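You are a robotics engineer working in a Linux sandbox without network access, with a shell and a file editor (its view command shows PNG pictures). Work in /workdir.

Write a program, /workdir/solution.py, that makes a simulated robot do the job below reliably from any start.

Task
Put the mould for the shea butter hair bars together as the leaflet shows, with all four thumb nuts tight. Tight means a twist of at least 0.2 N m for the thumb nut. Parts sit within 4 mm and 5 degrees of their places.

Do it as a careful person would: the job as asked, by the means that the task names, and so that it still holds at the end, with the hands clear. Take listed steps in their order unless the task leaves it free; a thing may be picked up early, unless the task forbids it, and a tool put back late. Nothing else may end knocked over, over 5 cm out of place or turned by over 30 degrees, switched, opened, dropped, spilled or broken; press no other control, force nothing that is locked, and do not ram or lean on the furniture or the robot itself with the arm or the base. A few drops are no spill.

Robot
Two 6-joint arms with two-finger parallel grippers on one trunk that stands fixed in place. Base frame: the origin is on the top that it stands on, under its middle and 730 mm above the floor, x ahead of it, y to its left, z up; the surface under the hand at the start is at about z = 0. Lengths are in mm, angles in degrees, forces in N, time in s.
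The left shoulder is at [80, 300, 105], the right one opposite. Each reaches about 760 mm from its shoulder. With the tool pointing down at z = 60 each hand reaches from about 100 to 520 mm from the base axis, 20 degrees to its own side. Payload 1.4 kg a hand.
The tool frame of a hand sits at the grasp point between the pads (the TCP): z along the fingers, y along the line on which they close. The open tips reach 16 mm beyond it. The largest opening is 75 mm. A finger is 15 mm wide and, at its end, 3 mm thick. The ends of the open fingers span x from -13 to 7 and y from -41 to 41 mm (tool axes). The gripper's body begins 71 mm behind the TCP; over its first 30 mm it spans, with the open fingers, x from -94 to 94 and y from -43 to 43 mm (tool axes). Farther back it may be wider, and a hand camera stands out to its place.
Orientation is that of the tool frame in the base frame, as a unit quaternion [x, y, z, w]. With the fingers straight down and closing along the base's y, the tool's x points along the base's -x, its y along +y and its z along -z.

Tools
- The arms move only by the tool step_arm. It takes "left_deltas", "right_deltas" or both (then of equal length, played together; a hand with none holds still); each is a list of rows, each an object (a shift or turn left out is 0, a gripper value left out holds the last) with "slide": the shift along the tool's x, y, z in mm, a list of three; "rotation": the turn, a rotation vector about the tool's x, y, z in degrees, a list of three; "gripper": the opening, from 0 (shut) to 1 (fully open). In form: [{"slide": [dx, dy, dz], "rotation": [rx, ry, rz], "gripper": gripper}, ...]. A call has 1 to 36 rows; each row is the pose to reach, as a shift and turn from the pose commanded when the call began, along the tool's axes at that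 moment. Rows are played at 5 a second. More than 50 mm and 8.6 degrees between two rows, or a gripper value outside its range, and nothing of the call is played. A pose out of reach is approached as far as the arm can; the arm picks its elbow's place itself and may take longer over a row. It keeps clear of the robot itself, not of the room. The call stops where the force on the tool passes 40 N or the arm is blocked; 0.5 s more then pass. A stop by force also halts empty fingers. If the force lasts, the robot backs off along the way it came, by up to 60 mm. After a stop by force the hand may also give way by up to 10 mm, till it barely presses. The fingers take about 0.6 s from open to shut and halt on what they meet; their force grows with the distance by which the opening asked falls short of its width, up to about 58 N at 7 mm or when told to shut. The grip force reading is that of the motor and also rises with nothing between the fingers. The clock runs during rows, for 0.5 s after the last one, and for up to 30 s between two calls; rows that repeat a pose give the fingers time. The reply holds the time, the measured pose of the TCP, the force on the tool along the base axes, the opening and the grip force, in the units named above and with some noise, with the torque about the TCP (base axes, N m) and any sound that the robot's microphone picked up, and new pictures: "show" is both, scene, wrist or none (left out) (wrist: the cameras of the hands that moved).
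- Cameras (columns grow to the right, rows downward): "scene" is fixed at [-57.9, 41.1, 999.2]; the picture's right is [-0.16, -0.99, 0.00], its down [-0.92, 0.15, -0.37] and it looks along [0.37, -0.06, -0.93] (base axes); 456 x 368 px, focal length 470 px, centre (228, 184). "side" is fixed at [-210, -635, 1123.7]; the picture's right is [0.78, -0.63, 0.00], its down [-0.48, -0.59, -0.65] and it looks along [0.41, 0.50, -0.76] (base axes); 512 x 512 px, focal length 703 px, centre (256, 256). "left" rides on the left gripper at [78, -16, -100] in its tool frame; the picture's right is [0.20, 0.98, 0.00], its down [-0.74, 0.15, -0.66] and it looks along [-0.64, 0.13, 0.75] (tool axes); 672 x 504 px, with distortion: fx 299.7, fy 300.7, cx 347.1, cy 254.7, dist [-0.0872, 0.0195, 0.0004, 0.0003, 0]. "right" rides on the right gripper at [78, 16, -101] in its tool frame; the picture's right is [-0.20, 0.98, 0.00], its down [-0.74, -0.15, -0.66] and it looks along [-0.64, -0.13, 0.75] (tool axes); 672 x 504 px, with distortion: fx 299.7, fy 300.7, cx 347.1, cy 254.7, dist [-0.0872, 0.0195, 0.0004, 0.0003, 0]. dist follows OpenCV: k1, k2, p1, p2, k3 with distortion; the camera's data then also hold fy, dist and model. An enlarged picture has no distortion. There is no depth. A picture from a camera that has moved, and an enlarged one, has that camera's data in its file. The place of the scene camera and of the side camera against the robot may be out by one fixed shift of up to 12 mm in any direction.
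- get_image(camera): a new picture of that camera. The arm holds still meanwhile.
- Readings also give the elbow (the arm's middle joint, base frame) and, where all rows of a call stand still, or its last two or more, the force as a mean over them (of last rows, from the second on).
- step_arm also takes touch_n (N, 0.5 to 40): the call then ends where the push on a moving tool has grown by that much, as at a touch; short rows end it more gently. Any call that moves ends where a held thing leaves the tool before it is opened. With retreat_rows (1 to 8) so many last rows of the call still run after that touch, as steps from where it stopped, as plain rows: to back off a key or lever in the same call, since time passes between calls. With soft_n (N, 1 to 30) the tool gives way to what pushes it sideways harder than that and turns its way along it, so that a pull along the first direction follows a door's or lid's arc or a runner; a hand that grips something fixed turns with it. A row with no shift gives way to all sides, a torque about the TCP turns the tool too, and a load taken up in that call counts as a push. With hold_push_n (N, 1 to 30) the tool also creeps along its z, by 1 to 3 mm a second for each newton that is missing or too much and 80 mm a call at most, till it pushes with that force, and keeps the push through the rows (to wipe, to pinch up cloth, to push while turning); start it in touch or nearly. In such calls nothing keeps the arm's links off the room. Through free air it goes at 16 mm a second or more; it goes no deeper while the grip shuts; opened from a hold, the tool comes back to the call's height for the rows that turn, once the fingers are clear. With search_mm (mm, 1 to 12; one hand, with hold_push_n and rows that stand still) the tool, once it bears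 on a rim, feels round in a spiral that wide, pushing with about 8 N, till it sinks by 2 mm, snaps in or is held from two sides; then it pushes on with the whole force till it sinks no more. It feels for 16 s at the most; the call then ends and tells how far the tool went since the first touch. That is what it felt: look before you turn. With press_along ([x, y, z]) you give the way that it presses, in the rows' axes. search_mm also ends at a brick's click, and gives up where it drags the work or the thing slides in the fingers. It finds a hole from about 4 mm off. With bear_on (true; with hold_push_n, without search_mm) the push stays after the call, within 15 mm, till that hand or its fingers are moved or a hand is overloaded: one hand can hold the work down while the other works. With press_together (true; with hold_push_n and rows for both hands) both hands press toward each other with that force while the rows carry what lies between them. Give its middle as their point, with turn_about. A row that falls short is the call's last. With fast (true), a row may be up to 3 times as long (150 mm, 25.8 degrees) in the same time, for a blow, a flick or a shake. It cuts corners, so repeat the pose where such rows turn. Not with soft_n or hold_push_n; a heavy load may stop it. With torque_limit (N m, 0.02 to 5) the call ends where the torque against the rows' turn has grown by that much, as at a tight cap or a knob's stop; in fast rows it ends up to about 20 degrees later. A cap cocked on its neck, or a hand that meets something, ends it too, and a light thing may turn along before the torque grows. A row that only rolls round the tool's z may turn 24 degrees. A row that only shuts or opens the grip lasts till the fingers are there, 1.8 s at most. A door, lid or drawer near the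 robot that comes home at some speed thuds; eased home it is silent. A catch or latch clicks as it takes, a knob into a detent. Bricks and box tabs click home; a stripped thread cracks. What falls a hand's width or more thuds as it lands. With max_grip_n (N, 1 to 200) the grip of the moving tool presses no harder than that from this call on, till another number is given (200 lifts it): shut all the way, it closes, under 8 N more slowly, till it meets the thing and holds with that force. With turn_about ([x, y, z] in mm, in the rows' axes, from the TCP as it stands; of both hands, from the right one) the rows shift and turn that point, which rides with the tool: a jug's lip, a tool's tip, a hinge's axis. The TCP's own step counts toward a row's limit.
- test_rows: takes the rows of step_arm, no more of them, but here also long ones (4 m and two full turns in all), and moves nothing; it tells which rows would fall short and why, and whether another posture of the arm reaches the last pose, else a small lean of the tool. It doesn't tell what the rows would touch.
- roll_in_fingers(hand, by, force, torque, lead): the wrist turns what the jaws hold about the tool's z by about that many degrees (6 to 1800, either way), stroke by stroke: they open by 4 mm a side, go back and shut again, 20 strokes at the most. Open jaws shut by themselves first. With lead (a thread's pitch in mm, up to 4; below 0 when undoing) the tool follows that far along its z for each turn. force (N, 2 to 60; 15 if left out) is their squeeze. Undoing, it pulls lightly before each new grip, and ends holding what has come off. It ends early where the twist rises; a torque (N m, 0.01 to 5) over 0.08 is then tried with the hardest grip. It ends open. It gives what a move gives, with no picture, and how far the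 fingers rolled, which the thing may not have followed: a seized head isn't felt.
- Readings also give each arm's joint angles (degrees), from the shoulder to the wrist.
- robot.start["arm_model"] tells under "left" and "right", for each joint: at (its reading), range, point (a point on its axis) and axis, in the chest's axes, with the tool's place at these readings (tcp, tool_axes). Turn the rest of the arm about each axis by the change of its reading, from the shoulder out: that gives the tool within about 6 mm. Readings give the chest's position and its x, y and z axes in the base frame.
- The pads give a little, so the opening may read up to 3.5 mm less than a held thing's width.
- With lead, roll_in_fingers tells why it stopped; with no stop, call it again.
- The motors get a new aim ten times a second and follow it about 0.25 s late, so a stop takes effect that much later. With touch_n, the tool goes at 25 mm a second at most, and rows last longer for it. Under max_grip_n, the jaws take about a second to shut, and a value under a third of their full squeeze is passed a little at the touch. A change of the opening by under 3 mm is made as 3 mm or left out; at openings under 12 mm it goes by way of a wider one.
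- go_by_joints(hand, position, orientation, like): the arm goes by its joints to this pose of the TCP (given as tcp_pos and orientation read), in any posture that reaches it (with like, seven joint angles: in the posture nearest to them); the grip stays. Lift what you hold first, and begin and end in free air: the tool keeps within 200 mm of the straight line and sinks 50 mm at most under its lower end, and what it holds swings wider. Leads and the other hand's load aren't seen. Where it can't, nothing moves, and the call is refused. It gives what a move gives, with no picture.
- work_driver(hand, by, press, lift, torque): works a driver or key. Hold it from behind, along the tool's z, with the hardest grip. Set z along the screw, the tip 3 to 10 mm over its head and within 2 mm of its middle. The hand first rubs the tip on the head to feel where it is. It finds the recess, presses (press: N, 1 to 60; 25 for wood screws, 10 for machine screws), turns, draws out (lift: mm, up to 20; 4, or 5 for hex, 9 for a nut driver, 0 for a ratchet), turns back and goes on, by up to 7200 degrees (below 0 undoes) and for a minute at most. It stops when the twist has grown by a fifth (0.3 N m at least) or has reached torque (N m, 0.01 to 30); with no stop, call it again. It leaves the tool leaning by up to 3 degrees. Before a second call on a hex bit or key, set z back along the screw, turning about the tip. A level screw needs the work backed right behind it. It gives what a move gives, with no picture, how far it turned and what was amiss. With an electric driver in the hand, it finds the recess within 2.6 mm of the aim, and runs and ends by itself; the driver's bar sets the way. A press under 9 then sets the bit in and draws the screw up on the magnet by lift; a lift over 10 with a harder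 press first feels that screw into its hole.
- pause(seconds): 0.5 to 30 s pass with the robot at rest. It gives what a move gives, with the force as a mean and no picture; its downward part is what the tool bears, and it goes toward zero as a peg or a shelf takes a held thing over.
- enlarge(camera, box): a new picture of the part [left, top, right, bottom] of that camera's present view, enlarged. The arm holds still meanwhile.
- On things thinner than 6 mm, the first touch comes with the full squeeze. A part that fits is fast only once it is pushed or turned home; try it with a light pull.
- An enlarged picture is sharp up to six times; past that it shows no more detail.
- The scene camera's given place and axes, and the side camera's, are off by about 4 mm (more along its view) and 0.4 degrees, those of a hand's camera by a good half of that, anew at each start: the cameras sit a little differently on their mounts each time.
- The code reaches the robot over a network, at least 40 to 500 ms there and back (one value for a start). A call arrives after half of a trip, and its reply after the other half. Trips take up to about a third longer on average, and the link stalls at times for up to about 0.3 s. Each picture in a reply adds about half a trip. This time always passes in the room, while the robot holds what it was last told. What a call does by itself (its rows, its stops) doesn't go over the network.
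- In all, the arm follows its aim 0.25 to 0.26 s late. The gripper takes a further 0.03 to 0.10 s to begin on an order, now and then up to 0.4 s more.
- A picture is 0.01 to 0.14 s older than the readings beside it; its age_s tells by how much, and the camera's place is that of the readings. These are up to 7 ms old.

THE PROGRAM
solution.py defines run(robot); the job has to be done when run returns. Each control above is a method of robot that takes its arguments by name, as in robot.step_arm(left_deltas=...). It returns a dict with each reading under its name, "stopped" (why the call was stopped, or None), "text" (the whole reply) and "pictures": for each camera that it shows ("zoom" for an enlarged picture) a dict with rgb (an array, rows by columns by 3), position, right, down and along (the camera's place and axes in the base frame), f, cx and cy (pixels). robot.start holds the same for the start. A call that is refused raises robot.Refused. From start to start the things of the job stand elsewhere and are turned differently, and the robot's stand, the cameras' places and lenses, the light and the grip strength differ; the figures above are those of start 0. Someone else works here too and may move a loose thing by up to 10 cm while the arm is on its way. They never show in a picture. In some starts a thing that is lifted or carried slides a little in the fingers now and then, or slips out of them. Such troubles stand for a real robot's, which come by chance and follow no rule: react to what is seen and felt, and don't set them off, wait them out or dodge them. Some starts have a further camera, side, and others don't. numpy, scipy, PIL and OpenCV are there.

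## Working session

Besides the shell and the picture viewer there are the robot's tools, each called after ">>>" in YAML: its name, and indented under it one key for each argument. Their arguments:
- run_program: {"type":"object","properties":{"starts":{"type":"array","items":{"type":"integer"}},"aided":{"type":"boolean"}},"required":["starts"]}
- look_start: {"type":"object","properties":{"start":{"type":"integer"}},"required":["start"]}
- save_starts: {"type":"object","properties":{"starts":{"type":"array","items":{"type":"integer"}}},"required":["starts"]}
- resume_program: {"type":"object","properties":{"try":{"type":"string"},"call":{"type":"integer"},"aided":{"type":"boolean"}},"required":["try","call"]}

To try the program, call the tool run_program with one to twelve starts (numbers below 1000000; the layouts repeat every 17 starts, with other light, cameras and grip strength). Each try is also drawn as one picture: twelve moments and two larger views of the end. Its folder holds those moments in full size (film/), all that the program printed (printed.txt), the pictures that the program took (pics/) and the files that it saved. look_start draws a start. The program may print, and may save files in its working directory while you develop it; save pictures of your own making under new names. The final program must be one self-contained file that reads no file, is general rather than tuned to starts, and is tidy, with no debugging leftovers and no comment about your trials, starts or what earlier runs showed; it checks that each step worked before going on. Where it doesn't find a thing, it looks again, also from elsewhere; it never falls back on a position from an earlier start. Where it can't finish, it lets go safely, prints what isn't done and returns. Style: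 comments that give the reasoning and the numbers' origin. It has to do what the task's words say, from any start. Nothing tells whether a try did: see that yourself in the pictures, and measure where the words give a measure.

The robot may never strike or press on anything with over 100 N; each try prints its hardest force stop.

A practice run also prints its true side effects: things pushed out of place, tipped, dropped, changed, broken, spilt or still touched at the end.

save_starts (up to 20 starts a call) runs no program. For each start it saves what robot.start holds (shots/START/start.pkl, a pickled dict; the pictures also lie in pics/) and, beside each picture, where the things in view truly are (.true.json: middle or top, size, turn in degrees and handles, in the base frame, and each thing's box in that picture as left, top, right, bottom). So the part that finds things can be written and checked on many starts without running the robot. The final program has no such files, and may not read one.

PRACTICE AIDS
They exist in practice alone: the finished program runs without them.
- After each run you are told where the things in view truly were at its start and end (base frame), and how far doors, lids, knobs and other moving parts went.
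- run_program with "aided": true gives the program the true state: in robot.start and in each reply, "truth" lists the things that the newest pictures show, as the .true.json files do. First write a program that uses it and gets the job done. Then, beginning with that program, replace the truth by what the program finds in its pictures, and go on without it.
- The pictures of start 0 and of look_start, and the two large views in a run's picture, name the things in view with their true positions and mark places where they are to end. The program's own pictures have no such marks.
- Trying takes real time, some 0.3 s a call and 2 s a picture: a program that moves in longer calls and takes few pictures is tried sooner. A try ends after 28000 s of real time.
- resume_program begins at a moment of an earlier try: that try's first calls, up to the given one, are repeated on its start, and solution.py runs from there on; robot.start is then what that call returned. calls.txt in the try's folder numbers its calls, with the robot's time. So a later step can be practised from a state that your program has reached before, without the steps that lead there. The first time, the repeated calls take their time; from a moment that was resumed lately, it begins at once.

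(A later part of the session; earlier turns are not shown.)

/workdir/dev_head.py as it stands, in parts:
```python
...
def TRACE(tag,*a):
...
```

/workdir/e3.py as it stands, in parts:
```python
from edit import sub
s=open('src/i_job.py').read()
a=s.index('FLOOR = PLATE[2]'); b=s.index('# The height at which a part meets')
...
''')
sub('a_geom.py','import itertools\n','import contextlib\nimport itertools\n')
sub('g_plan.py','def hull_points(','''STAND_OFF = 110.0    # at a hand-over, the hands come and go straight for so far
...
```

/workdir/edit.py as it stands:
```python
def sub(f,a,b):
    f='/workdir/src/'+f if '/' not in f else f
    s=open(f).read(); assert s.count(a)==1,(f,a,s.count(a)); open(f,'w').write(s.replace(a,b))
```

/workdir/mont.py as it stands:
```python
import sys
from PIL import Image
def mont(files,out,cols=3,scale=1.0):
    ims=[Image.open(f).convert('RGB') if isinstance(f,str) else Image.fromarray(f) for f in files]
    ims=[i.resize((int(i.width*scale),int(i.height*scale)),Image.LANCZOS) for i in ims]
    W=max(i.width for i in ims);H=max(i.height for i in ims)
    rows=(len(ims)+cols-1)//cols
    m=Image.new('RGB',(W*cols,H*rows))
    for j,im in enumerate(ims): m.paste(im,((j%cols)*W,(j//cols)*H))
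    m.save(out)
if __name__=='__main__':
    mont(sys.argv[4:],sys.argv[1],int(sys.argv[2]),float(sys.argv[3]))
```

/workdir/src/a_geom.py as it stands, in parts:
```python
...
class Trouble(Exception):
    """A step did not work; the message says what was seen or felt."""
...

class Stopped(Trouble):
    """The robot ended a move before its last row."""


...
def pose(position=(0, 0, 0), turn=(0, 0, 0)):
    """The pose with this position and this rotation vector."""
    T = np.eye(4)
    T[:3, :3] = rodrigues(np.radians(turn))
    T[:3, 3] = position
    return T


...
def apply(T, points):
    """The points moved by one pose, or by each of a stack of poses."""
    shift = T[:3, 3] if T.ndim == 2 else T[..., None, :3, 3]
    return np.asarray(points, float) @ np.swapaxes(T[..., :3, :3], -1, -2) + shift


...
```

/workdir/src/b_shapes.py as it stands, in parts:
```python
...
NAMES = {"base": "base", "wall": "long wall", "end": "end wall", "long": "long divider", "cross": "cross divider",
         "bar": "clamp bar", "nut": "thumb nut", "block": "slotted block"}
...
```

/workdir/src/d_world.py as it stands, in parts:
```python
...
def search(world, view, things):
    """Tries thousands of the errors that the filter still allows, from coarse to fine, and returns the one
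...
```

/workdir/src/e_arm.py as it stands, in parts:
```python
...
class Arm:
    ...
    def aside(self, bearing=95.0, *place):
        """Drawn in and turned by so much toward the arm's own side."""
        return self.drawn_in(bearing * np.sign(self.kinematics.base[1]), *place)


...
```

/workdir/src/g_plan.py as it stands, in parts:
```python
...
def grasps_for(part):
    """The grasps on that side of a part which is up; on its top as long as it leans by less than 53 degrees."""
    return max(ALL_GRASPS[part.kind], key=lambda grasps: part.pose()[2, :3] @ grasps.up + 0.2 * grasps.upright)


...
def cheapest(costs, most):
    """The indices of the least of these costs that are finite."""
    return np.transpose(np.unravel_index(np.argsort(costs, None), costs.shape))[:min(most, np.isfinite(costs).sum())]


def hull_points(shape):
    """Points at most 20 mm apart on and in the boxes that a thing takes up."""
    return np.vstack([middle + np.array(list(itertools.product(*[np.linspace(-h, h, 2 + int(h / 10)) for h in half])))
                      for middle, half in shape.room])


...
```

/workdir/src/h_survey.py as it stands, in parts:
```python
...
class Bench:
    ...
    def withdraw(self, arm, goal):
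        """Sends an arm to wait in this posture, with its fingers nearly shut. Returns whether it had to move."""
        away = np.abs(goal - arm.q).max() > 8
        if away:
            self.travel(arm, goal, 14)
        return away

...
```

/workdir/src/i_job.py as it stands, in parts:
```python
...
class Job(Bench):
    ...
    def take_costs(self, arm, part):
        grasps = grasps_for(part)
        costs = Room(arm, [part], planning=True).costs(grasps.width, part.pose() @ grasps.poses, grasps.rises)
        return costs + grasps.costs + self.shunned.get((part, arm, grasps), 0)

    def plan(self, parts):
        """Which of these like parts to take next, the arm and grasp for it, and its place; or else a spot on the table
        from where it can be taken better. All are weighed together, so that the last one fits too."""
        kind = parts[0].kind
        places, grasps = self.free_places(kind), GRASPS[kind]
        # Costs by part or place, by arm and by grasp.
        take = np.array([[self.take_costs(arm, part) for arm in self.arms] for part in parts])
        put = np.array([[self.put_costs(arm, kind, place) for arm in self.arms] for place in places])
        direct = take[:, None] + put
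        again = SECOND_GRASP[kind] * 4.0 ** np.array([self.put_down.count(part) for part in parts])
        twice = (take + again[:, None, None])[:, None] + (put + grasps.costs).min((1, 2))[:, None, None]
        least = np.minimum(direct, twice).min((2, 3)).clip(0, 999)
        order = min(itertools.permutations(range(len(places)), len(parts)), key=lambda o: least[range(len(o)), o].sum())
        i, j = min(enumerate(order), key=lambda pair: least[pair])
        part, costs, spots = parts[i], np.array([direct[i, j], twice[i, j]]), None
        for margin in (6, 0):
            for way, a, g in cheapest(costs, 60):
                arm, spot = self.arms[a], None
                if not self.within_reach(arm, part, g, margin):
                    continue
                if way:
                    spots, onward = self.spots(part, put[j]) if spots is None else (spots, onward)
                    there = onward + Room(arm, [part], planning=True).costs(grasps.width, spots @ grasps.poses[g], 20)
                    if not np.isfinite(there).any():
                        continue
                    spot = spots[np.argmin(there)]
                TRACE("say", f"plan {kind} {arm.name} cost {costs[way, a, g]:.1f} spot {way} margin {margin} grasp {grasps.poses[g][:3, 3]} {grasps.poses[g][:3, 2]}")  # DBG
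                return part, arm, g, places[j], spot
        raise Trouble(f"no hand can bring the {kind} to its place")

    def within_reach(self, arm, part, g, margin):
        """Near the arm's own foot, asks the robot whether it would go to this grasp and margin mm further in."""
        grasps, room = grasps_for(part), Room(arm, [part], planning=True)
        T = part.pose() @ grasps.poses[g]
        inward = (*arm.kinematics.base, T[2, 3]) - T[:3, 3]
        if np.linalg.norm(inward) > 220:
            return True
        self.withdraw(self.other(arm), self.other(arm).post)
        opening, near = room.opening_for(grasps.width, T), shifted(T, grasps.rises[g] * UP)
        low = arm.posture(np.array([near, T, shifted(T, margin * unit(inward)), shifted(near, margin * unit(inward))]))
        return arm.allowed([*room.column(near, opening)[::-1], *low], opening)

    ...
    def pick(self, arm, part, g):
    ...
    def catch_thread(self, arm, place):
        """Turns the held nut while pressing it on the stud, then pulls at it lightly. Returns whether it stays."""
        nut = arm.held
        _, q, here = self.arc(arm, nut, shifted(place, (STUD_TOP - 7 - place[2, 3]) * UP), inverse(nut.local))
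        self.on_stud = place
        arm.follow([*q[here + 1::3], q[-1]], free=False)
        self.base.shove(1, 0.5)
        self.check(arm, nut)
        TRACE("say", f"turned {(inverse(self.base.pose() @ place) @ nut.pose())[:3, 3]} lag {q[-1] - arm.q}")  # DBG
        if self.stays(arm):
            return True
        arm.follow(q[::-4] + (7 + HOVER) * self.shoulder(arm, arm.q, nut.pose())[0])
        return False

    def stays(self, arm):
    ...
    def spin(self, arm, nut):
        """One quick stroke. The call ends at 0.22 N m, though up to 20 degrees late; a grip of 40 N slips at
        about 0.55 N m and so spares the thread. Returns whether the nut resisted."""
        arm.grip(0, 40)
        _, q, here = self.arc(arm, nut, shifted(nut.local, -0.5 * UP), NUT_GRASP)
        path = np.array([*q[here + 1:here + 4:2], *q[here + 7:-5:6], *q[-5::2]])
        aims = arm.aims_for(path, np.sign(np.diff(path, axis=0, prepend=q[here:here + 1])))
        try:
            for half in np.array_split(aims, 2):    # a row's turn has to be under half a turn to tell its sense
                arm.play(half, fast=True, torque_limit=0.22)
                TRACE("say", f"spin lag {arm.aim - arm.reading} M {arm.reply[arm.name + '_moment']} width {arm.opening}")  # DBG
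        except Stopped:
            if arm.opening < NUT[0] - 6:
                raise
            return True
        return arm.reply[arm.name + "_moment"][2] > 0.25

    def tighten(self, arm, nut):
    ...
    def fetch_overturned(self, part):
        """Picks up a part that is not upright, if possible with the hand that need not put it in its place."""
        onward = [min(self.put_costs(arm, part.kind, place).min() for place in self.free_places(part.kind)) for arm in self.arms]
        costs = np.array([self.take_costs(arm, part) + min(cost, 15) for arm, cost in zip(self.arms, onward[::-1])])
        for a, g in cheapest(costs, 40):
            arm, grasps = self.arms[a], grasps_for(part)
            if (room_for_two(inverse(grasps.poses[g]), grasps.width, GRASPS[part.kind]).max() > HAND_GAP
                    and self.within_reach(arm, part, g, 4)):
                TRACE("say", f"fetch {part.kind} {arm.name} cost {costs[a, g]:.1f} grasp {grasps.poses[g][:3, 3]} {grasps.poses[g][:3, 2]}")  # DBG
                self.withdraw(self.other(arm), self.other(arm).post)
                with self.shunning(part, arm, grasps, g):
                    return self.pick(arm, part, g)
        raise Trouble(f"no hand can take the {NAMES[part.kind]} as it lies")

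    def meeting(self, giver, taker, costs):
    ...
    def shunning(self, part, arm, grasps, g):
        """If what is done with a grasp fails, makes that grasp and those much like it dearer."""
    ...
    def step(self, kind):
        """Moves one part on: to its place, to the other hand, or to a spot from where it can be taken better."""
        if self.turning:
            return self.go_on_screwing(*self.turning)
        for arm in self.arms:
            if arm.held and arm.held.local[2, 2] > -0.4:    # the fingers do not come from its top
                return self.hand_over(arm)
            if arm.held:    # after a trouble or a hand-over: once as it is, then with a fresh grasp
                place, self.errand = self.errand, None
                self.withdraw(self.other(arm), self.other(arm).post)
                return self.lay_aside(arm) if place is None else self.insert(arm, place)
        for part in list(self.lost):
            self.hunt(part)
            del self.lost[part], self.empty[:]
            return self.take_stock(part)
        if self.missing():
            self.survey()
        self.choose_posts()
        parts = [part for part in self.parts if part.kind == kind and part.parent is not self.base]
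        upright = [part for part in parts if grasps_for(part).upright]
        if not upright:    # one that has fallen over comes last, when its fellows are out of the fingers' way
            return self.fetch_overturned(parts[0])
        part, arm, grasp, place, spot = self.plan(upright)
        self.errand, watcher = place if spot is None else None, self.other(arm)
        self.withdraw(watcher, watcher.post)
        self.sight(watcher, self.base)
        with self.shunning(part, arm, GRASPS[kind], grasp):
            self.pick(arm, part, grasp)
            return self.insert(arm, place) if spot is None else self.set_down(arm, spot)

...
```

```bash
cd /workdir; sed -n 335,362p runs/020_start204/log.txt | cut -c1-200; echo; sed -n 562,585p runs/020_start205/log.txt | cut -c1-200; echo; for s in 200 201 202 203 204 205 206 207 208 209; do echo "== $s: $(grep -c ' dipped' runs/020_start$s/log.txt) dips, $(grep -c 'spot 1' runs/020_start$s/log.txt) regrasps; sounds: $(grep -i 'sound\|heard' runs/020_start$s/log.txt | cut -c1-140 | head -5)"; done
```

```text
 310  584.6   view own ba17/100/29 cr51/99/93 cr50/100/97 cr45/96/96 en18/94/13 en7/100/88 lo63/65/88 wa83/99/97 wa58/96/99 ba74/96/100
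 310  584.6 placed [ 0.4 -0.4  0.1] [ 0.3 -0.1 -0.2] match 0.96
 310  584.6 CHECKPOINT bar ['299188', '229568'] 1066
 310  584.6 plan bar left cost 3.4 spot 0 margin 6 grasp [ 4.7 -0.  20. ] [-0.2  0.  -1. ]
 313  594.1   view right bl43/99/100 ba62/95/50 cr17/100/92 cr17/100/98 cr17/100/97 en18/100/78 lo5/100/68 wa21/100/99 wa36/98/100 ba69/97/100 ba27/85/100 nu16/92/15 nu18/100/97 nu16/92/95 nu20/100/10
 315  599.2   view left bl20/100/100 ba118/79/86 cr1/100/100 cr4/100/100 cr10/99/100 en3/0/100 en31/85/77 lo10/24/91 wa52/96/96 wa47/90/98 ba17/83/99 ba52/99/100 nu49/100/93
 317  604.2   view left ba80/91/61 en13/86/54 wa39/98/100 ba91/1/0 nu66/98/100
 317  604.2   view again ba80/6/31
 317  604.2 TROUBLE the clamp bar is not where it was 
 317  604.2 CHECKPOINT bar ['299188', '229568'] 1091
 321  619.2   view right ba92/99/100 cr9/100/100 cr21/100/100 cr21/100/100 en26/83/48 lo68/96/93 wa76/98/100 wa92/96/100 nu23/94/15 nu34/100/28 nu25/100/32 nu47/96/100
 321  619.2   view find le25/43/67 ba92/99/100 cr9/100/100 cr21/100/100 cr21/100/100 en26/83/48 lo68/96/93 wa76/98/100 wa92/96/100 ba60/67/0 nu23/94/15 nu34/100/28 nu25/100/31 nu47/96/100
 322  619.2   view find ba79/96/100 cr15/73/100 lo20/38/66 wa57/99/100 ba215/95/98 nu31/87/100
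 322  619.2 close in bar known True kept False at [170.6  24.5   7.1] up [-0.0, -0.0, 1.0] y [-1.0, -0.09, -0.0]
 325  636.0   view left bl14/100/99 ba72/88/100 cr19/100/94 cr19/100/96 cr16/100/98 en7/13/28 en3/100/100 lo31/100/91 wa36/95/67 wa47/85/99 ba36/94/98 ba93/97/100 nu23/100/96 nu8/100/100 nu50/96/99
 325  636.0   view find le15/94/67 bl14/100/99 ba72/88/100 cr19/100/94 cr19/100/96 cr16/100/98 en7/13/28 en3/100/100 lo31/100/91 wa36/95/67 wa47/85/99 ba36/94/98 ba86/48/89 nu23/100/96 nu8/100/100 nu5
 326  636.0   view find ba42/100/100 ba306/96/100
 326  636.0 close in bar known True kept True at [170.5  24.4   7. ] up [-0.0, -0.0, 1.0] y [-1.0, -0.09, -0.0]
 326  636.0 CHECKPOINT bar ['299188', '229568'] 1140
 326  636.0 plan bar right cost 4.8 spot 0 margin 6 grasp [-4.7  0.  20. ] [ 0.2  0.  -1. ]
 328  645.4   view left bl32/91/92 ba72/94/67 cr17/100/100 cr16/100/100 cr20/100/89 en5/100/57 en23/97/73 lo3/60/89 wa37/95/90 wa19/99/94 ba36/77/88 ba38/100/98 nu44/100/100
 331  657.2   view right ba93/92/100 cr42/100/99 cr9/100/100 cr32/100/95 en35/90/61 lo59/75/97 wa56/100/94 wa89/98/99 ba77/100/99 nu23/89/15 nu7/100/99 nu25/100/97 nu48/100/99
 333  661.8   view right ba86/95/100 cr11/100/100 cr35/97/91 en37/97/30 lo26/100/99 wa24/99/100 wa64/98/95 ba120/100/99 nu53/100/100
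 333  661.8 near [-0.4 -0.7 -1.1] [-0.1  0.1  0.3]
 335  665.4   view right ba81/91/100 cr4/100/100 cr27/100/79 en15/100/54 lo20/100/98 wa16/100/100 wa47/100/92 ba132/100/100 nu43/95/99
 335  665.4 at grasp [-0.4 -0.3 -0.7] [ 0.1 -0.1  0.2]
 340  678.7 in hand 0.5 mm 0.4 deg, match 1.00
 341  678.7   view watch ba130/95/60 cr42/97/100 cr37/100/100 cr50/100/88 en11/37/41 en53/97/87 lo13/25/96 wa87/99/91 wa46/99/96 ba19/100/100 ba135/99/100

 586 1105.1 nut done 0.2
 586 1105.1 CHECKPOINT nut ['299512', '198484'] 2248
 586 1105.1 plan nut left cost 4.3 spot 0 margin 6 grasp [-1.  -1.7 19. ] [ 0.  0. -1.]
 587 1105.1   view right bl39/100/100 ba47/86/62 cr15/95/99 cr13/90/98 cr17/80/100 en4/100/40 wa9/99/94 wa24/86/86 ba49/97/94 ba23/97/98 nu16/75/72 nu16/77/14 nu22/94/96 nu35/98/94
 589 1112.5   view left nu51/94/99
 591 1116.0   view left nu76/0/0
 591 1116.0   view again nu63/8/0
 591 1116.0 TROUBLE the thumb nut is not where it was 
 591 1116.0 CHECKPOINT nut ['299512', '217064'] 2263
 594 1124.5   view left ba36/97/52 wa5/100/100 wa6/88/100 ba19/100/100 nu23/100/99
 594 1124.5   view find le7/61/100 ba36/97/52 wa5/100/100 wa6/88/100 ba19/100/100 nu48/77/99 nu23/100/99
 595 1124.5   view find nu146/56/100
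 595 1124.5 close in nut known True kept False at [327.9 556.6   7.6] up [-0.0, 0.0, 1.0] y [0.0, 1.0, -0.0]
 597 1133.4   view left nu42/96/98
 597 1133.4   view find nu52/56/51
 598 1133.4   view find nu173/44/100
 598 1133.4 close in nut known True kept True at [328.2 556.5   7.6] up [0.0, 0.0, 1.0] y [0.0, 1.0, -0.0]
 598 1133.4 CHECKPOINT nut ['299512', '217124'] 2297
 598 1133.4 plan nut left cost 4.0 spot 0 margin 6 grasp [-1.5 -1.3 19. ] [ 0.  0. -1.]
 599 1133.4   view right bl39/100/100 ba47/90/62 cr15/91/95 cr13/90/95 cr17/92/99 en4/100/40 wa9/99/94 wa24/86/85 ba49/98/94 ba23/95/98 nu12/85/59 nu16/77/14 nu22/97/97 nu35/96/96
 601 1142.5   view left nu49/96/99
 603 1146.1   view left nu75/97/99
 603 1146.1 near [ 0.8 -0.7 -2.3] [-0.1 -0.3  0.2]
 605 1148.5   view left nu81/97/100

== 200: 14 dips, 1 regrasps; sounds: 
== 201: 14 dips, 2 regrasps; sounds: 
== 202: 14 dips, 0 regrasps; sounds: 
== 203: 15 dips, 2 regrasps; sounds: 
== 204: 14 dips, 1 regrasps; sounds: 
== 205: 14 dips, 0 regrasps; sounds: 
== 206: 14 dips, 2 regrasps; sounds: 
== 207: 14 dips, 1 regrasps; sounds: 
== 208: 14 dips, 1 regrasps; sounds: 
== 209: 18 dips, 2 regrasps; sounds: 
```

```bash
cd /workdir; for s in 200 201 202 203 204 205 206 207 208 209; do echo "== $s"; grep "in hand" runs/020_start$s/log.txt | awk '$5>2.0 || $7>4 || $10<0.7' | cut -c1-80 | head -5; done; python3 - <<'E'
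import glob,re,numpy as np
first=[];second=[]
for f in sorted(glob.glob('/workdir/runs/020_*/log.txt')):
    L=[l for l in open(f) if 'view' not in l]
    for i,l in enumerate(L):
        if 'wound back' in l and 'spin lag' in L[i+1]:
            h=float(re.search(r'nut (\S+)',l).group(1)); m=eval(re.search(r'M (\[.*?\])',L[i+1]).group(1))[2]; first.append((h,m,f[-11:-8],L[i+2][12:110].strip()))
a=np.array([x[:2] for x in first]); print(len(a),'loose (>2mm) first-half twist pct',np.percentile(a[a[:,0]>2,1],[0,50,90,99,100]))
for x in first:
    if x[1]>0.2: print(x)
E
grep -h " placed " runs/020_*/log.txt | python3 -c "
import sys,re,numpy as np
r=np.array([[float(x) for x in re.findall(r'-?\d+\.\d*',l.split('placed')[1])] for l in sys.stdin]); print(len(r),np.abs(r).max(0),r[:,-1].min())"
```

```text
== 200
  24   67.1 in hand 4.6 mm 0.1 deg, match 0.97
  96  181.6 in hand 4.5 mm 0.2 deg, match 0.96
 133  246.3 in hand 2.9 mm 0.4 deg, match 0.98
 152  289.4 in hand 2.5 mm 0.1 deg, match 0.97
 390  682.0 in hand 2.1 mm 3.1 deg, match 1.00
== 201
  24   72.8 in hand 2.2 mm 0.5 deg, match 0.99
 120  234.0 in hand 3.1 mm 3.1 deg, match 0.90
 260  472.4 in hand 2.7 mm 2.9 deg, match 0.94
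 532  930.7 in hand 2.9 mm 2.9 deg, match 1.00
 632 1140.3 in hand 2.2 mm 2.5 deg, match 0.99
== 202
 112  246.1 in hand 3.5 mm 3.4 deg, match 0.90
 459 1022.1 in hand 2.1 mm 1.5 deg, match 0.98
 678 1582.9 in hand 2.5 mm 2.0 deg, match 1.00
 694 1616.0 in hand 2.3 mm 2.8 deg, match 1.00
== 203
 246  436.1 in hand 2.2 mm 1.9 deg, match 0.98
 523  945.7 in hand 2.6 mm 2.5 deg, match 0.98
== 204
 109  229.2 in hand 5.5 mm 5.2 deg, match 1.00
 145  291.2 in hand 3.9 mm 3.7 deg, match 1.00
 163  327.3 in hand 3.0 mm 3.6 deg, match 0.89
 181  354.7 in hand 2.1 mm 1.4 deg, match 0.99
 236  453.4 in hand 3.4 mm 3.1 deg, match 0.90
== 205
 166  327.2 in hand 2.8 mm 0.5 deg, match 1.00
 610 1161.6 in hand 2.2 mm 3.4 deg, match 1.00
== 206
 115  216.9 in hand 2.8 mm 2.6 deg, match 0.98
 355  635.5 in hand 2.4 mm 2.8 deg, match 1.00
 463  867.3 in hand 3.6 mm 2.5 deg, match 0.89
 472  880.2 in hand 2.7 mm 2.5 deg, match 1.00
 476  891.7 in hand 2.3 mm 2.9 deg, match 1.00
== 207
  24   81.2 in hand 4.3 mm 3.2 deg, match 1.00
 134  293.2 in hand 2.1 mm 2.3 deg, match 1.00
 242  514.3 in hand 2.1 mm 0.7 deg, match 0.92
 462 1012.0 in hand 2.1 mm 2.5 deg, match 1.00
 671 1533.0 in hand 2.1 mm 3.6 deg, match 0.94
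== 208
 119  223.9 in hand 3.2 mm 2.4 deg, match 0.95
 175  324.3 in hand 2.8 mm 1.9 deg, match 0.98
 359  634.9 in hand 2.5 mm 3.1 deg, match 0.98
 462  855.6 in hand 2.3 mm 3.2 deg, match 0.93
 677 1323.1 in hand 3.4 mm 0.1 deg, match 0.98
== 209
  39  106.3 in hand 6.7 mm 0.8 deg, match 0.96
 460  915.5 in hand 2.3 mm 2.9 deg, match 1.00
 573 1197.1 in hand 2.2 mm 1.9 deg, match 1.00
 844 1939.3 in hand 2.7 mm 2.7 deg, match 0.95
346 loose (>2mm) first-half twist pct [0.02  0.08  0.11  0.126 0.14 ]
(-0.6, 0.37, '200', "step_arm -> left joints allow a turn about the tool's z of: [60.0, -180.0] | stopped in row 5 (lef")
(0.1, 0.26, '201', "step_arm -> right joints allow a turn about the tool's z of: [90.0, -140.0] | stopped in row 4 (ri")
(0.4, 0.41, '209', "step_arm -> left joints allow a turn about the tool's z of: [10.0, -230.0] | stopped in row 9 (lef")
100 [2.5 1.9 0.6 0.7 0.3 0.9 1. ] 0.83
```

```bash
cd /workdir; python3 - <<'E'
from edit import sub
sub('i_job.py','''                TRACE("say", f"spin lag {arm.aim - arm.reading} M {arm.reply[arm.name + '_moment']} width {arm.opening}")  # DBG
''','''                TRACE("say", f"spin lag {arm.aim - arm.reading} M {arm.reply[arm.name + '_moment']} width {arm.opening}")  # DBG
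                if arm.reply[arm.name + "_moment"][2] > 0.25:    # a free nut and the wrist's friction read under 0.15
                    return True
''')
sub('i_job.py','''        return arm.reply[arm.name + "_moment"][2] > 0.25
''','''        return False
''')
E
grep -l "left the tool\|DROPPED" runs/01[0-6]_*/log.txt | while read f; do echo "== $f"; grep -v "  view" $f | grep -m1 -B4 -A6 "left the tool\|DROPPED" | cut -c1-200; done
```

```text
== runs/014_start0/log.txt
 425  918.7 width 24.8 force 8.0
 426  924.7 lag [ 0.7  0.1  0.3  0.4 -2.1 -1.5] F [2.2, -2.0, 1.3] M [-0.09, -0.05, 0.15] width 25.5
 428  927.9 twist [-0.5 -0.5  0.7 -0.5 -0.2 -1.7] F [4.3, -4.6, 0.9] M [0.0, -0.1, 0.32] width 24.8
 429  929.5 twist [-0.3 -0.7  0.9 -0.8 -0.5 -1.4] F [4.8, -5.5, 2.3] M [0.01, -0.07, 0.34] width 24.8
 430  931.7 step_arm -> left joints allow a turn about the tool's z of: [0.0, -230.0] | stopped in row 4 (left hand): the held thing left the tool; the commanded pose is now the measured one
 430  931.7 TROUBLE the left arm stopped: stopped in row 4 (left hand): the held thing left the tool; the commanded pose is now the measured one
 430  931.7 CHECKPOINT nut
 430  931.7 plan nut right cost 3.6 spot 0 margin 6 grasp [-0.1 -0.5 19. ] [ 0.  0. -1.]
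 439  959.6 near [1.2 1.9 2.9] [ 0.4  0.3 -0.2]
 441  962.7 at grasp [-2.   1.4  0.3] [ 0.2  0.4 -0.2]
 443  966.3 at grasp [-0.9 -0.3  0.6] [-0.3  0.1  0. ]
== runs/014_start3/log.txt
 445  812.3 twist [-0.1 -0.4  0.6 -0.1  0.  -2.9] F [1.8, -7.2, 1.5] M [0.24, 0.0, 0.12] width 24.1
 446  813.7 twist [-0.2 -0.5  0.7 -0.3 -0.1 -2.6] F [0.8, -7.7, 2.3] M [0.3, -0.07, 0.06] width 24.1
 450  821.3 stroke 8 arc 240 nut [-0.1 -0.1  0.8] hand [-0.2 -0.4 21.2] base [ 298.1 -118.9    6.9] 89.5
 451  825.2 width 26.0 force 13.0
 452  831.5 step_arm -> left joints allow a turn about the tool's z of: [10.0, -230.0] | stopped in row 25 (left hand): the held thing left the tool; the commanded pose is now the measured one
 452  831.5 TROUBLE the left arm stopped: stopped in row 25 (left hand): the held thing left the tool; the commanded pose is now the measured one
 452  831.5 CHECKPOINT nut
 452  831.5 plan nut right cost 4.1 spot 0 margin 6 grasp [ 0.5 -0.2 19. ] [-0.  0. -1.]
 462  860.9 near [0.6 0.5 2.7] [-0.4  0.3 -0.2]
 464  863.6 at grasp [0.  0.7 2. ] [ 0.7  0.1 -0. ]
 469  875.0 in hand 1.9 mm 2.0 deg, match 1.00
== runs/015_start11/log.txt
 438 1036.9 spin lag [ 0.6  1.2 -0.8  0.3 -1.3 -2.2] M [0.06, 0.06, 0.1] width 24.6
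 439 1040.3 spin lag [-0.3 -0.8  1.2  0.9 -1.2 -1.9] M [-0.13, 0.06, 0.15] width 24.6
 444 1049.7 wound back arc 246 nut 0.7 hand [-1.4  1.8 22. ] base [300.3  39.    7.1] 89.5
 446 1059.0 spin lag [ 0.6  1.4 -1.4 -3.  -1.  -3. ] M [0.15, -0.02, 0.08] width 19.6
 447 1060.5 step_arm -> left joints allow a turn about the tool's z of: [120.0, -130.0] | stopped in row 1 (left hand): the held thing left the tool; the commanded pose is now the measured one
 447 1060.5 TROUBLE the left arm stopped: stopped in row 1 (left hand): the held thing left the tool; the commanded pose is now the measured one
 449 1064.0 CHECKPOINT nut
 459 1078.5 wound back arc 246 nut 0.6 hand [-0.3 -0.6 23. ] base [300.4  39.1   7.1] 89.5
 461 1083.4 twist 0.26 lag [-0.3  0.9 -1.5 -0.  -0.1 -1.5] F [-5.9, 2.2, -3.1] M [-0.07, -0.04, 0.26] width 24.2 54.1
 462 1084.8 twist 0.36 lag [-0.4  0.9 -1.4 -0.2 -0.1 -2.5] F [-5.3, 0.7, -2.5] M [-0.12, 0.0, 0.36] width 24.2 53.6
 463 1086.2 twist 0.44 lag [-0.4  0.7 -1.3 -0.4  0.  -3. ] F [-6.1, -0.1, -2.8] M [0.19, 0.06, 0.44] width 24.2 54.2
== runs/016_start116/log.txt
 452  823.3 test_rows -> every row is in reach
 452  823.3 plan nut left cost 10.3 spot 1 margin 6 grasp [ 0.6 -0.5 19.9] [-0.1  0.1 -1. ]
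 458  854.3 near [0.7 0.6 0.7] [-0.4 -0.2 -0.1]
 460  857.9 at grasp [-1.   0.2 -0.2] [0.  0.3 0.3]
 463  866.6 step_arm -> left joints allow a turn about the tool's z of: [200.0, -50.0] | stopped in row 10 (left hand): the held thing left the tool; the commanded pose is now the measured one
 463  866.6 TROUBLE the left arm stopped: stopped in row 10 (left hand): the held thing left the tool; the commanded pose is now the measured one
 463  866.6 CHECKPOINT nut ['364384', '221700'] 1372
 465  867.6 in hand 0.0 mm 0.0 deg, match 0.00
 465  867.6 DROPPED nut at [-34.6 174.5 127.1]
 473  893.1 plan nut left cost 3.5 spot 0 margin 6 grasp [-0.3  2.  19. ] [ 0. -0. -1.]
 481  926.3 near [-0.7 -0.4 -1.3] [ 0.1 -0.4  0.2]
== runs/016_start118/log.txt
   4   16.9 CHECKPOINT wall ['174836', '119336'] 14
  10   23.3 plan wall left cost 0.9 spot 0 margin 6 grasp [ 2. -0. 41.] [-0.  0. -1.]
  17   51.9 near [ 2.5 -0.6 -2.6] [0.3 0.4 0.1]
  19   55.8 at grasp [-0.7 -0.1 -1.2] [-0.1  0.3 -0.1]
  22   63.9 step_arm -> left joints allow a turn about the tool's z of: [30.0, -20.0] | stopped in row 9 (left hand): the held thing left the tool; the commanded pose is now the measured one
  22   63.9 TROUBLE the left arm stopped: stopped in row 9 (left hand): the held thing left the tool; the commanded pose is now the measured one
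  22   63.9 CHECKPOINT wall ['296652', '214280'] 77
  24   64.8 in hand 0.0 mm 0.0 deg, match 0.22
  24   64.8 DROPPED wall at [443.  357.9 134.2]
  31   83.6 plan wall left cost 1.2 spot 0 margin 6 grasp [-2.  0. 41.] [ 0.  0. -1.]
  39  113.7 near [-3.4 -0.5  0.4] [ 0.4 -0.6  0.3]
```

```bash
cd /workdir; cat r_drop.py | head -40; for d in runs/017_*; do echo "== $d"; cut -c1-220 $d/printed.txt | head -8; done
```

```text
def vantage(j,point,used,arms):
    tools=shifted(GRASPS["nut"].poses,(*point[:2],0))@pose((50,0,-150)); best=None
    for arm in arms:
        q=arm.posture(tools); eyes=(tools@arm.camera.local)[:,:3,3]; rays=eyes-point; rays/=np.linalg.norm(rays,axis=1)[:,None]
        room=Room(arm,planning=True); costs=room.strain(q,75)+6*ramp(rays[:,2],0.95,0.6)
        for u in used: costs=costs+8*ramp(rays@u,0.8,1)
        ok=np.isfinite(costs); costs[ok]+=np.where(room.clearance(q[ok],75)[2]>96,0,np.inf)
        i=np.argmin(costs)
        if best is None or costs[i]<best[0]: best=costs[i],arm,q[i],rays[i]
    return best
def snap(j,arm,part,point,tag):
    r=j.robot.get_image(camera=arm.name); ov=j.overview; j.overview=None
    for a in j.arms: a.first_view.smooth=None; a.first_view.rgb=None; a.first_view.kept={}; a.first_view.marks=None
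    dump((j,arm,part,point,r['pictures'][arm.name],r.get('truth')),'snap%s.pkl'%tag); j.overview=ov
    cv2.imwrite('snap%s.jpg'%tag,r['pictures'][arm.name]['rgb'][...,::-1])
def run(robot):
    def body(robot):
        j=Job(robot); j.park(); j.survey()
        k=int(abs(robot.start['left_tcp_pos'][0]*10+robot.start['right_tcp_pos'][1]*10))%6
        rack=['end','end','long','cross','cross','cross']
        seq=[('nut',0),('wall',0),('bar',0),('nut',0)]+[(x,1) for x in rack[:k]]+[(rack[k],0),('wall',0)]
        print('k',k); gone=[]
        for n,(kind,away) in enumerate(seq):
          try:
            j.choose_posts(); parts=j.parts; j.parts=[p for p in parts if p not in gone]
            try: part,arm,g,place,spot=j.plan(kind)
            finally: j.parts=parts
            j.withdraw(j.other(arm),j.other(arm).post); j.pick(arm,part,g); j.rise(arm)
            if away:
                spots,onward=j.spots(part,np.zeros((2,len(GRASPS[kind].poses))))
                costs=onward.clip(0,99)+Room(arm,loaded=False).costs(kind,spots@inverse(part.local),20)
                j.bring(arm,[spots[np.argmin(costs)]],20)
            point=part.middle()*(1,1,0); arm.held=None; j.lose(part); gone.append(part); arm.grip(75)
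            snap(j,arm,part,point,'%d%s_0'%(n,kind)); used=[unit(arm.camera.pose()[:3,3]-point)]
            if not away or n==4:
              for v in (1,2)[:1+(kind in rack and not away)]:
                c,_,q,ray=vantage(j,point,used,[arm])
                if np.isfinite(c): j.travel(arm,q); used.append(ray); snap(j,arm,part,point,'%d%s_%d'%(n,kind,v))
          except Trouble as e: print(kind,e); j.recover()
    dev_run(robot,body)
== runs/017_start0
k 4
~~~~^^^^^^^^^^^^
  File "solution.py", line 2246, in body
    try: part,arm,g,place,spot=j.plan(kind)
                               ~~~~~~^^^^^^
  File "solution.py", line 1777, in plan
    order = min(itertools.permutations(range(len(places))), key=lambda o: least[range(len(o)), o].sum())
  File "solution.py", line 1777, in <lambda>
== runs/017_start1
k 1
~~~~^^^^^^^^^^^^
  File "solution.py", line 2246, in body
    try: part,arm,g,place,spot=j.plan(kind)
                               ~~~~~~^^^^^^
  File "solution.py", line 1777, in plan
    order = min(itertools.permutations(range(len(places))), key=lambda o: least[range(len(o)), o].sum())
  File "solution.py", line 1777, in <lambda>
== runs/017_start11
k 5
~~~~^^^^^^^^^^^^
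  File "solution.py", line 2246, in body
    try: part,arm,g,place,spot=j.plan(kind)
                               ~~~~~~^^^^^^
  File "solution.py", line 1777, in plan
    order = min(itertools.permutations(range(len(places))), key=lambda o: least[range(len(o)), o].sum())
  File "solution.py", line 1777, in <lambda>
== runs/017_start13
k 1
~~~~^^^^^^^^^^^^
  File "solution.py", line 2246, in body
    try: part,arm,g,place,spot=j.plan(kind)
                               ~~~~~~^^^^^^
  File "solution.py", line 1777, in plan
    order = min(itertools.permutations(range(len(places))), key=lambda o: least[range(len(o)), o].sum())
  File "solution.py", line 1777, in <lambda>
== runs/017_start2
k 5
~~~~^^^^^^^^^^^^
  File "solution.py", line 2246, in body
    try: part,arm,g,place,spot=j.plan(kind)
                               ~~~~~~^^^^^^
  File "solution.py", line 1777, in plan
    order = min(itertools.permutations(range(len(places))), key=lambda o: least[range(len(o)), o].sum())
  File "solution.py", line 1777, in <lambda>
== runs/017_start4
k 2
nut the nut is not where it was
~~~~^^^^^^^^^^^^
  File "solution.py", line 2246, in body
    try: part,arm,g,place,spot=j.plan(kind)
                               ~~~~~~^^^^^^
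  File "solution.py", line 1777, in plan
    order = min(itertools.permutations(range(len(places))), key=lambda o: least[range(len(o)), o].sum())
== runs/017_start5
k 5
~~~~^^^^^^^^^^^^
  File "solution.py", line 2246, in body
    try: part,arm,g,place,spot=j.plan(kind)
                               ~~~~~~^^^^^^
  File "solution.py", line 1777, in plan
    order = min(itertools.permutations(range(len(places))), key=lambda o: least[range(len(o)), o].sum())
  File "solution.py", line 1777, in <lambda>
== runs/017_start6
k 3
~~~~^^^^^^^^^^^^
  File "solution.py", line 2246, in body
    try: part,arm,g,place,spot=j.plan(kind)
                               ~~~~~~^^^^^^
  File "solution.py", line 1777, in plan
    order = min(itertools.permutations(range(len(places))), key=lambda o: least[range(len(o)), o].sum())
  File "solution.py", line 1777, in <lambda>
== runs/017_start7
k 2
~~~~^^^^^^^^^^^^
  File "solution.py", line 2246, in body
    try: part,arm,g,place,spot=j.plan(kind)
                               ~~~~~~^^^^^^
  File "solution.py", line 1777, in plan
    order = min(itertools.permutations(range(len(places))), key=lambda o: least[range(len(o)), o].sum())
  File "solution.py", line 1777, in <lambda>
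== runs/017_start9
k 3
~~~~^^^^^^^^^^^^
  File "solution.py", line 2246, in body
    try: part,arm,g,place,spot=j.plan(kind)
                               ~~~~~~^^^^^^
  File "solution.py", line 1777, in plan
    order = min(itertools.permutations(range(len(places))), key=lambda o: least[range(len(o)), o].sum())
  File "solution.py", line 1777, in <lambda>
```

```bash
cd /workdir; ls runs/018_*/snap*_[12].jpg | wc -l; ls runs/018_*/snap*R_1.jpg; python3 - <<'E'
import glob,cv2,numpy as np
from mont import mont
ims=[]
for f in sorted(glob.glob('runs/018_*/snap*R_1.jpg')):
    im=cv2.imread(f)[...,::-1][60:360,190:490].copy(); cv2.putText(im,f[9:-6].replace('snap',''),(2,14),0,0.5,(255,255,255)); ims.append(im)
mont(ims,'v/m.png',6,1.0)
E
```

```text
61
runs/018_start0/snap1endR_1.jpg
runs/018_start1/snap1endR_1.jpg
runs/018_start1/snap4crossR_1.jpg
runs/018_start11/snap2longR_1.jpg
runs/018_start2/snap2longR_1.jpg
runs/018_start2/snap5crossR_1.jpg
runs/018_start3/snap2longR_1.jpg
runs/018_start3/snap5crossR_1.jpg
runs/018_start4/snap2longR_1.jpg
runs/018_start4/snap5crossR_1.jpg
runs/018_start5/snap2longR_1.jpg
runs/018_start6/snap0endR_1.jpg
runs/018_start7/snap2longR_1.jpg
runs/018_start7/snap5crossR_1.jpg
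runs/018_start9/snap0endR_1.jpg
runs/018_start9/snap3crossR_1.jpg
```

View /workdir/v/m.png

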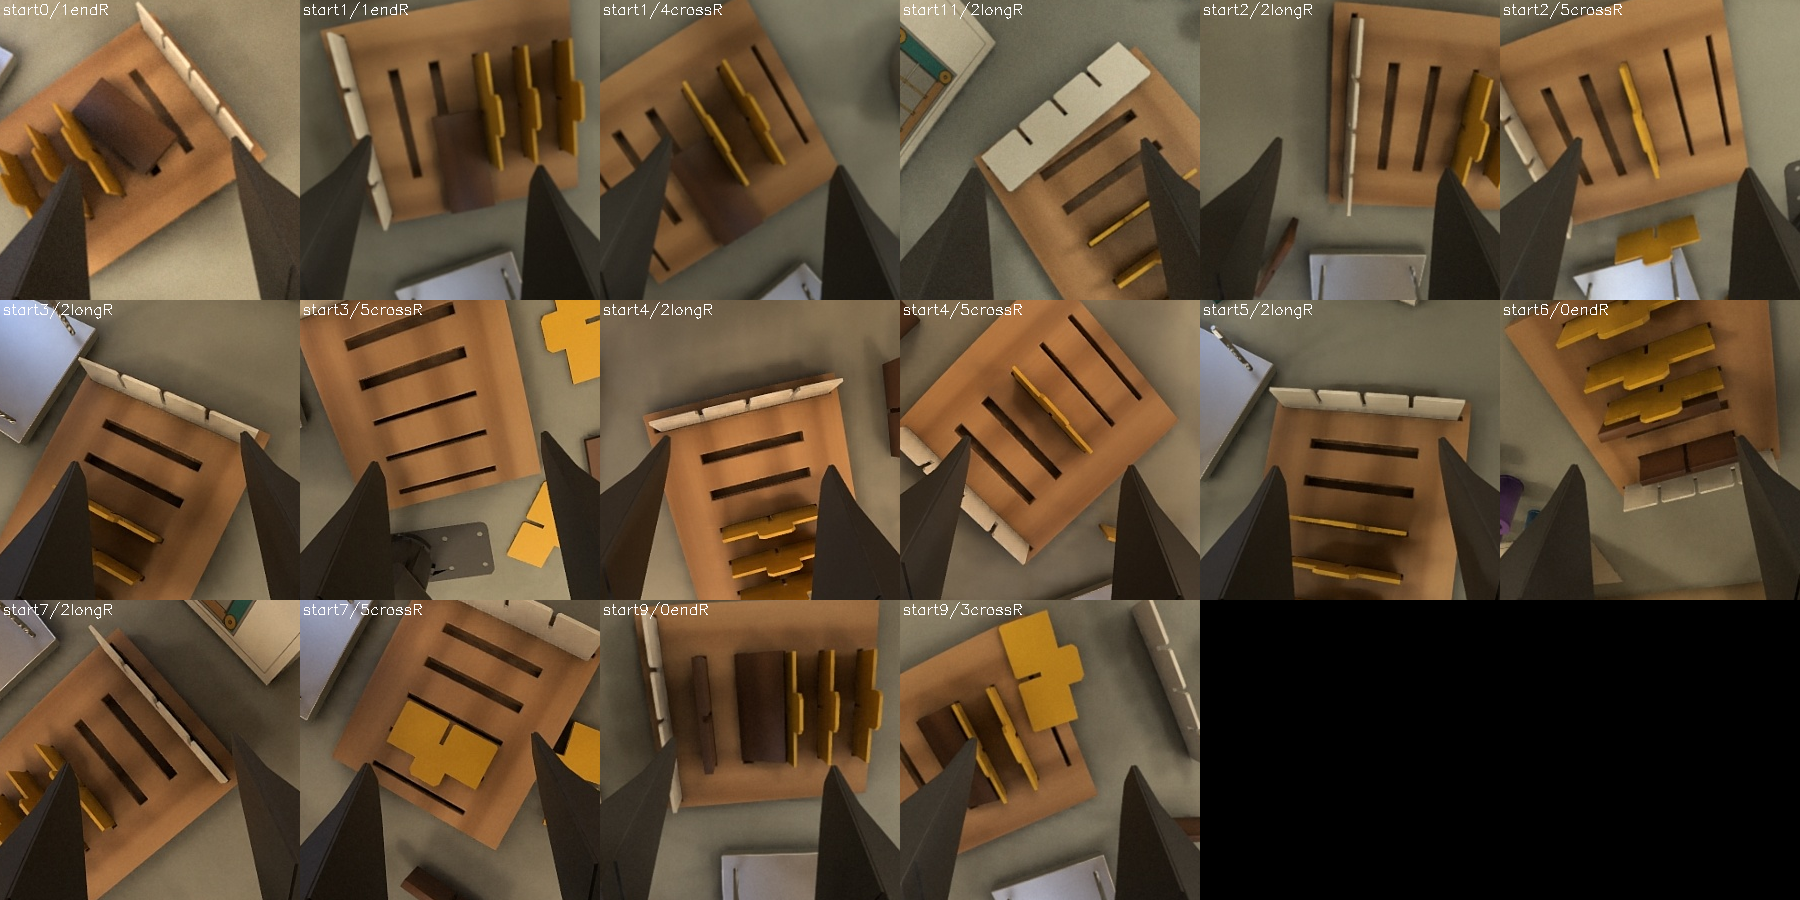

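```bash
cd /workdir; ls runs/020_start*/pics/000_side.png | wc -l; python3 - <<'E'
from edit import sub
sub('i_job.py','''    def plan(self, parts):
        """Which of these like parts to take next, the arm and grasp for it, and its place; or else a spot on the table
        from where it can be taken better. All are weighed together, so that the last one fits too."""''','''    def plan(self, parts):
        """Which of these like parts to take next, the arm and grasp for it, and its place; or else a spot on the table
        from where it can be taken better. All are weighed together, so that the last one fits too."""''')
sub('i_job.py','''        raise Trouble(f"no hand can bring the {kind} to its place")
''','''        raise Hemmed(part)
''')
sub('i_job.py','''        raise Trouble(f"no hand can take the {NAMES[part.kind]} as it lies")
''','''        raise Hemmed(part)

    def make_room(self, part):
        """Picks up the nearest loose part within the fingers' room of this one, to be laid aside."""
        def apart(other):
            return cdist(*[apply(each.pose(), hull_points(each.shape)) for each in (part, other)]).min()

        loose = [other for other in self.parts if other is not part and other.parent is not self.base]
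        for other in sorted([other for other in loose if apart(other) < 40 and grasps_for(other).upright], key=apart):
            for a, g in cheapest(np.array([self.take_costs(arm, other) for arm in self.arms]), 10):
                if self.within_reach(self.arms[a], other, g, 4):
                    TRACE("say", f"make room: {other.kind} {apart(other):.0f} mm from the {part.kind}")  # DBG
                    return self.fetch(self.arms[a], other, g)
        raise Trouble(f"no hand can take the {NAMES[part.kind]} to its place")

    def fetch(self, arm, part, g):
        """Picks up a part that is not to go straight to its place."""
        self.errand = None
        self.withdraw(self.other(arm), self.other(arm).post)
        with self.shunning(part, arm, grasps_for(part), g):
            self.pick(arm, part, g)
''')
sub('i_job.py','''                self.withdraw(self.other(arm), self.other(arm).post)
                with self.shunning(part, arm, grasps, g):
                    return self.pick(arm, part, g)
''','''                return self.fetch(arm, part, g)
''')
sub('i_job.py','''        if not upright:    # one that has fallen over comes last, when its fellows are out of the fingers' way
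            return self.fetch_overturned(parts[0])
        part, arm, grasp, place, spot = self.plan(upright)
''','''        try:
            if not upright:    # one that has fallen over comes last, when its fellows are out of the fingers' way
                return self.fetch_overturned(parts[0])
            part, arm, grasp, place, spot = self.plan(upright)
        except Hemmed as hemmed:
            return self.make_room(*hemmed.args)
''')
sub('a_geom.py','''class Stopped(Trouble):''','''class Hemmed(Exception):
    """No hand has room to take the part that this is raised with."""


class Stopped(Trouble):''')
E
cat t25.py
```

```text
10
import sys
src=open('t17.py').read().split("for i in map(int,sys.argv[2:]):")[0]
exec(src)
def straight(self,T,step=0,opening=None,free=True):
    start=self.tool.pose(); q=self.posture(np.array([blend(start,T,s) for s in np.linspace(0,1,6)]))
    if np.isnan(q).any(): raise Trouble('straight out of reach')
    if self.leeway(q).min()<0: print('   straight leeway',self.leeway(q).min())
    tele(self,q[-1])
Arm.straight=straight
def grip(self,opening,force=200,relax=False): self.opening=opening if opening else WIDTH[0]
Arm.grip=grip; WIDTH=[0]
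Bench.look=lambda s,a:None; Bench.sight=lambda *a,**k:None
def reach(s,arm,part,grasp): arm.straight(part.pose()@grasp); WIDTH[0]=part.shape.size[1]; s.note=min(Room(arm,[part,s.other(arm)]).clearance(arm.q,40)[0],999)
Job.reach_across=reach
Arm.nudge=lambda s,by:tele(s,s.q+by)
for i in map(int,sys.argv[2:]):
    j=build(i); j.choose_posts()
    for kind in STEPS:
        for roll in ((180,) if kind=='nut' else (90,) if kind=='bar' else (90,270)):
            t0=time.time(); saved=j.world.save(); LOG.clear()
            for a in j.arms: tele(a,a.post); a.held=None; a.opening=14
            part=[p for p in j.parts if p.kind==kind][rng.integers(len(STEPS[kind]))]; T=part.pose()
            for p,P in zip([p for p in j.parts if p.kind==kind and p is not part],np.array(STEPS[kind])[rng.permutation(len(STEPS[kind]))]): p.put(j.base,P,np.ones(6))
            for tr in range(40):
                P=flat_pose(*(T[:2,3]+rng.normal(size=2)*(12+tr)),0,yaw_of(T)+rng.normal()*10)@at_rest(kind,roll)
                P=shifted(P,j.level_under(apply(P,part.shape.middle))*UP)
                if Room(j.arms[0],[part,j.block]).distances(apply(P,hull_points(part.shape))).min()>1: break
            part.lie(P,1,1); WIDTH[0]=grasps_for(part).width; msg=''
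            try:
                j.lost={part:P}; a,q,side=j.vantage(part.middle()*(1,1,0),P[:3,1],[]); j.travel(a,q,75); a,q,side2=j.vantage(part.middle()*(1,1,0),P[:3,1],[side]); j.withdraw(j.other(a),j.other(a).post); j.travel(a,q,75); j.lost={}
                msg+='views %.2f %.2f %.2f '%(side[2],side2[2],side@side2)
                j.step(kind); giver=[a for a in j.arms if a.held][0]; msg+='fetched(%s) '%giver.name[0]
                j.step(kind); taker=j.other(giver); assert taker.held is part and giver.held is None; msg+='handed errand %s '%(j.errand is not None)
                j.withdraw(giver,giver.post); msg+='withdrawn '
                if j.errand is None:
                    j.step(kind); msg+='aside' if not giver.held else 'BACK errand %s'%(j.errand is not None)
                else:
                    opts=turned(kind,j.errand)
                    if kind=='nut': opts=j.arc(taker,part,shifted(j.errand,(STUD_TOP-j.errand[2,3])*UP),inverse(part.local))[0][4:5]
                    j.bring(taker,j.base.pose()@opts,ENTRY[kind]-j.errand[2,3]+HOVER); msg+='brought'
            except (Trouble,Hopeless) as e:
                msg+='!!! '+str(e)+' at %s block-rel %s'%(part.middle(),(inverse(j.block.pose())@part.pose())[:3,3])
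                if 'no room for' in str(e): sp,on=j.spots(part,np.zeros((2,len(GRASPS[kind].poses)))); q=taker.posture(sp@inverse(part.local)); q=q[taker.leeway(q)>2]; print(len(sp),np.array(Room(taker,loaded=False).clearance(q,32)) if len(q) else '',taker.leeway(taker.posture(shifted(taker.tool_at(q),20*UP)))); msg+=' local %s %s'%(inverse(part.local)[:3,3],inverse(part.local)[:3,2].round(2).tolist())
                if 'no hand' in str(e):
                    gs=grasps_for(part)
                    for a in j.arms:
                        q=a.posture(part.pose()@gs.poses); ok=a.leeway(q)>2
                        if ok.any(): msg+=' %s %s'%(a.name,np.array(Room(a,[part],planning=True).clearance(q[ok],gs.width+6)).max(1))
            costs=[l[1].split(' at ')[0].split(' grasp [')[0] for l in LOG if l[0]=='say' and l[1].startswith(('fetch','meeting cost'))]
            print(i,kind,roll,'z%.0f'%part.pose()[2,3],msg,costs,'%.0fs'%(time.time()-t0),flush=True)
            j.world.restore(saved); j.shunned={}; j.put_down=[]
            for a in j.arms: a.held=None
        for p,P in zip([p for p in j.parts if p.kind==kind],STEPS[kind]): p.put(j.base,P,np.ones(6))
```

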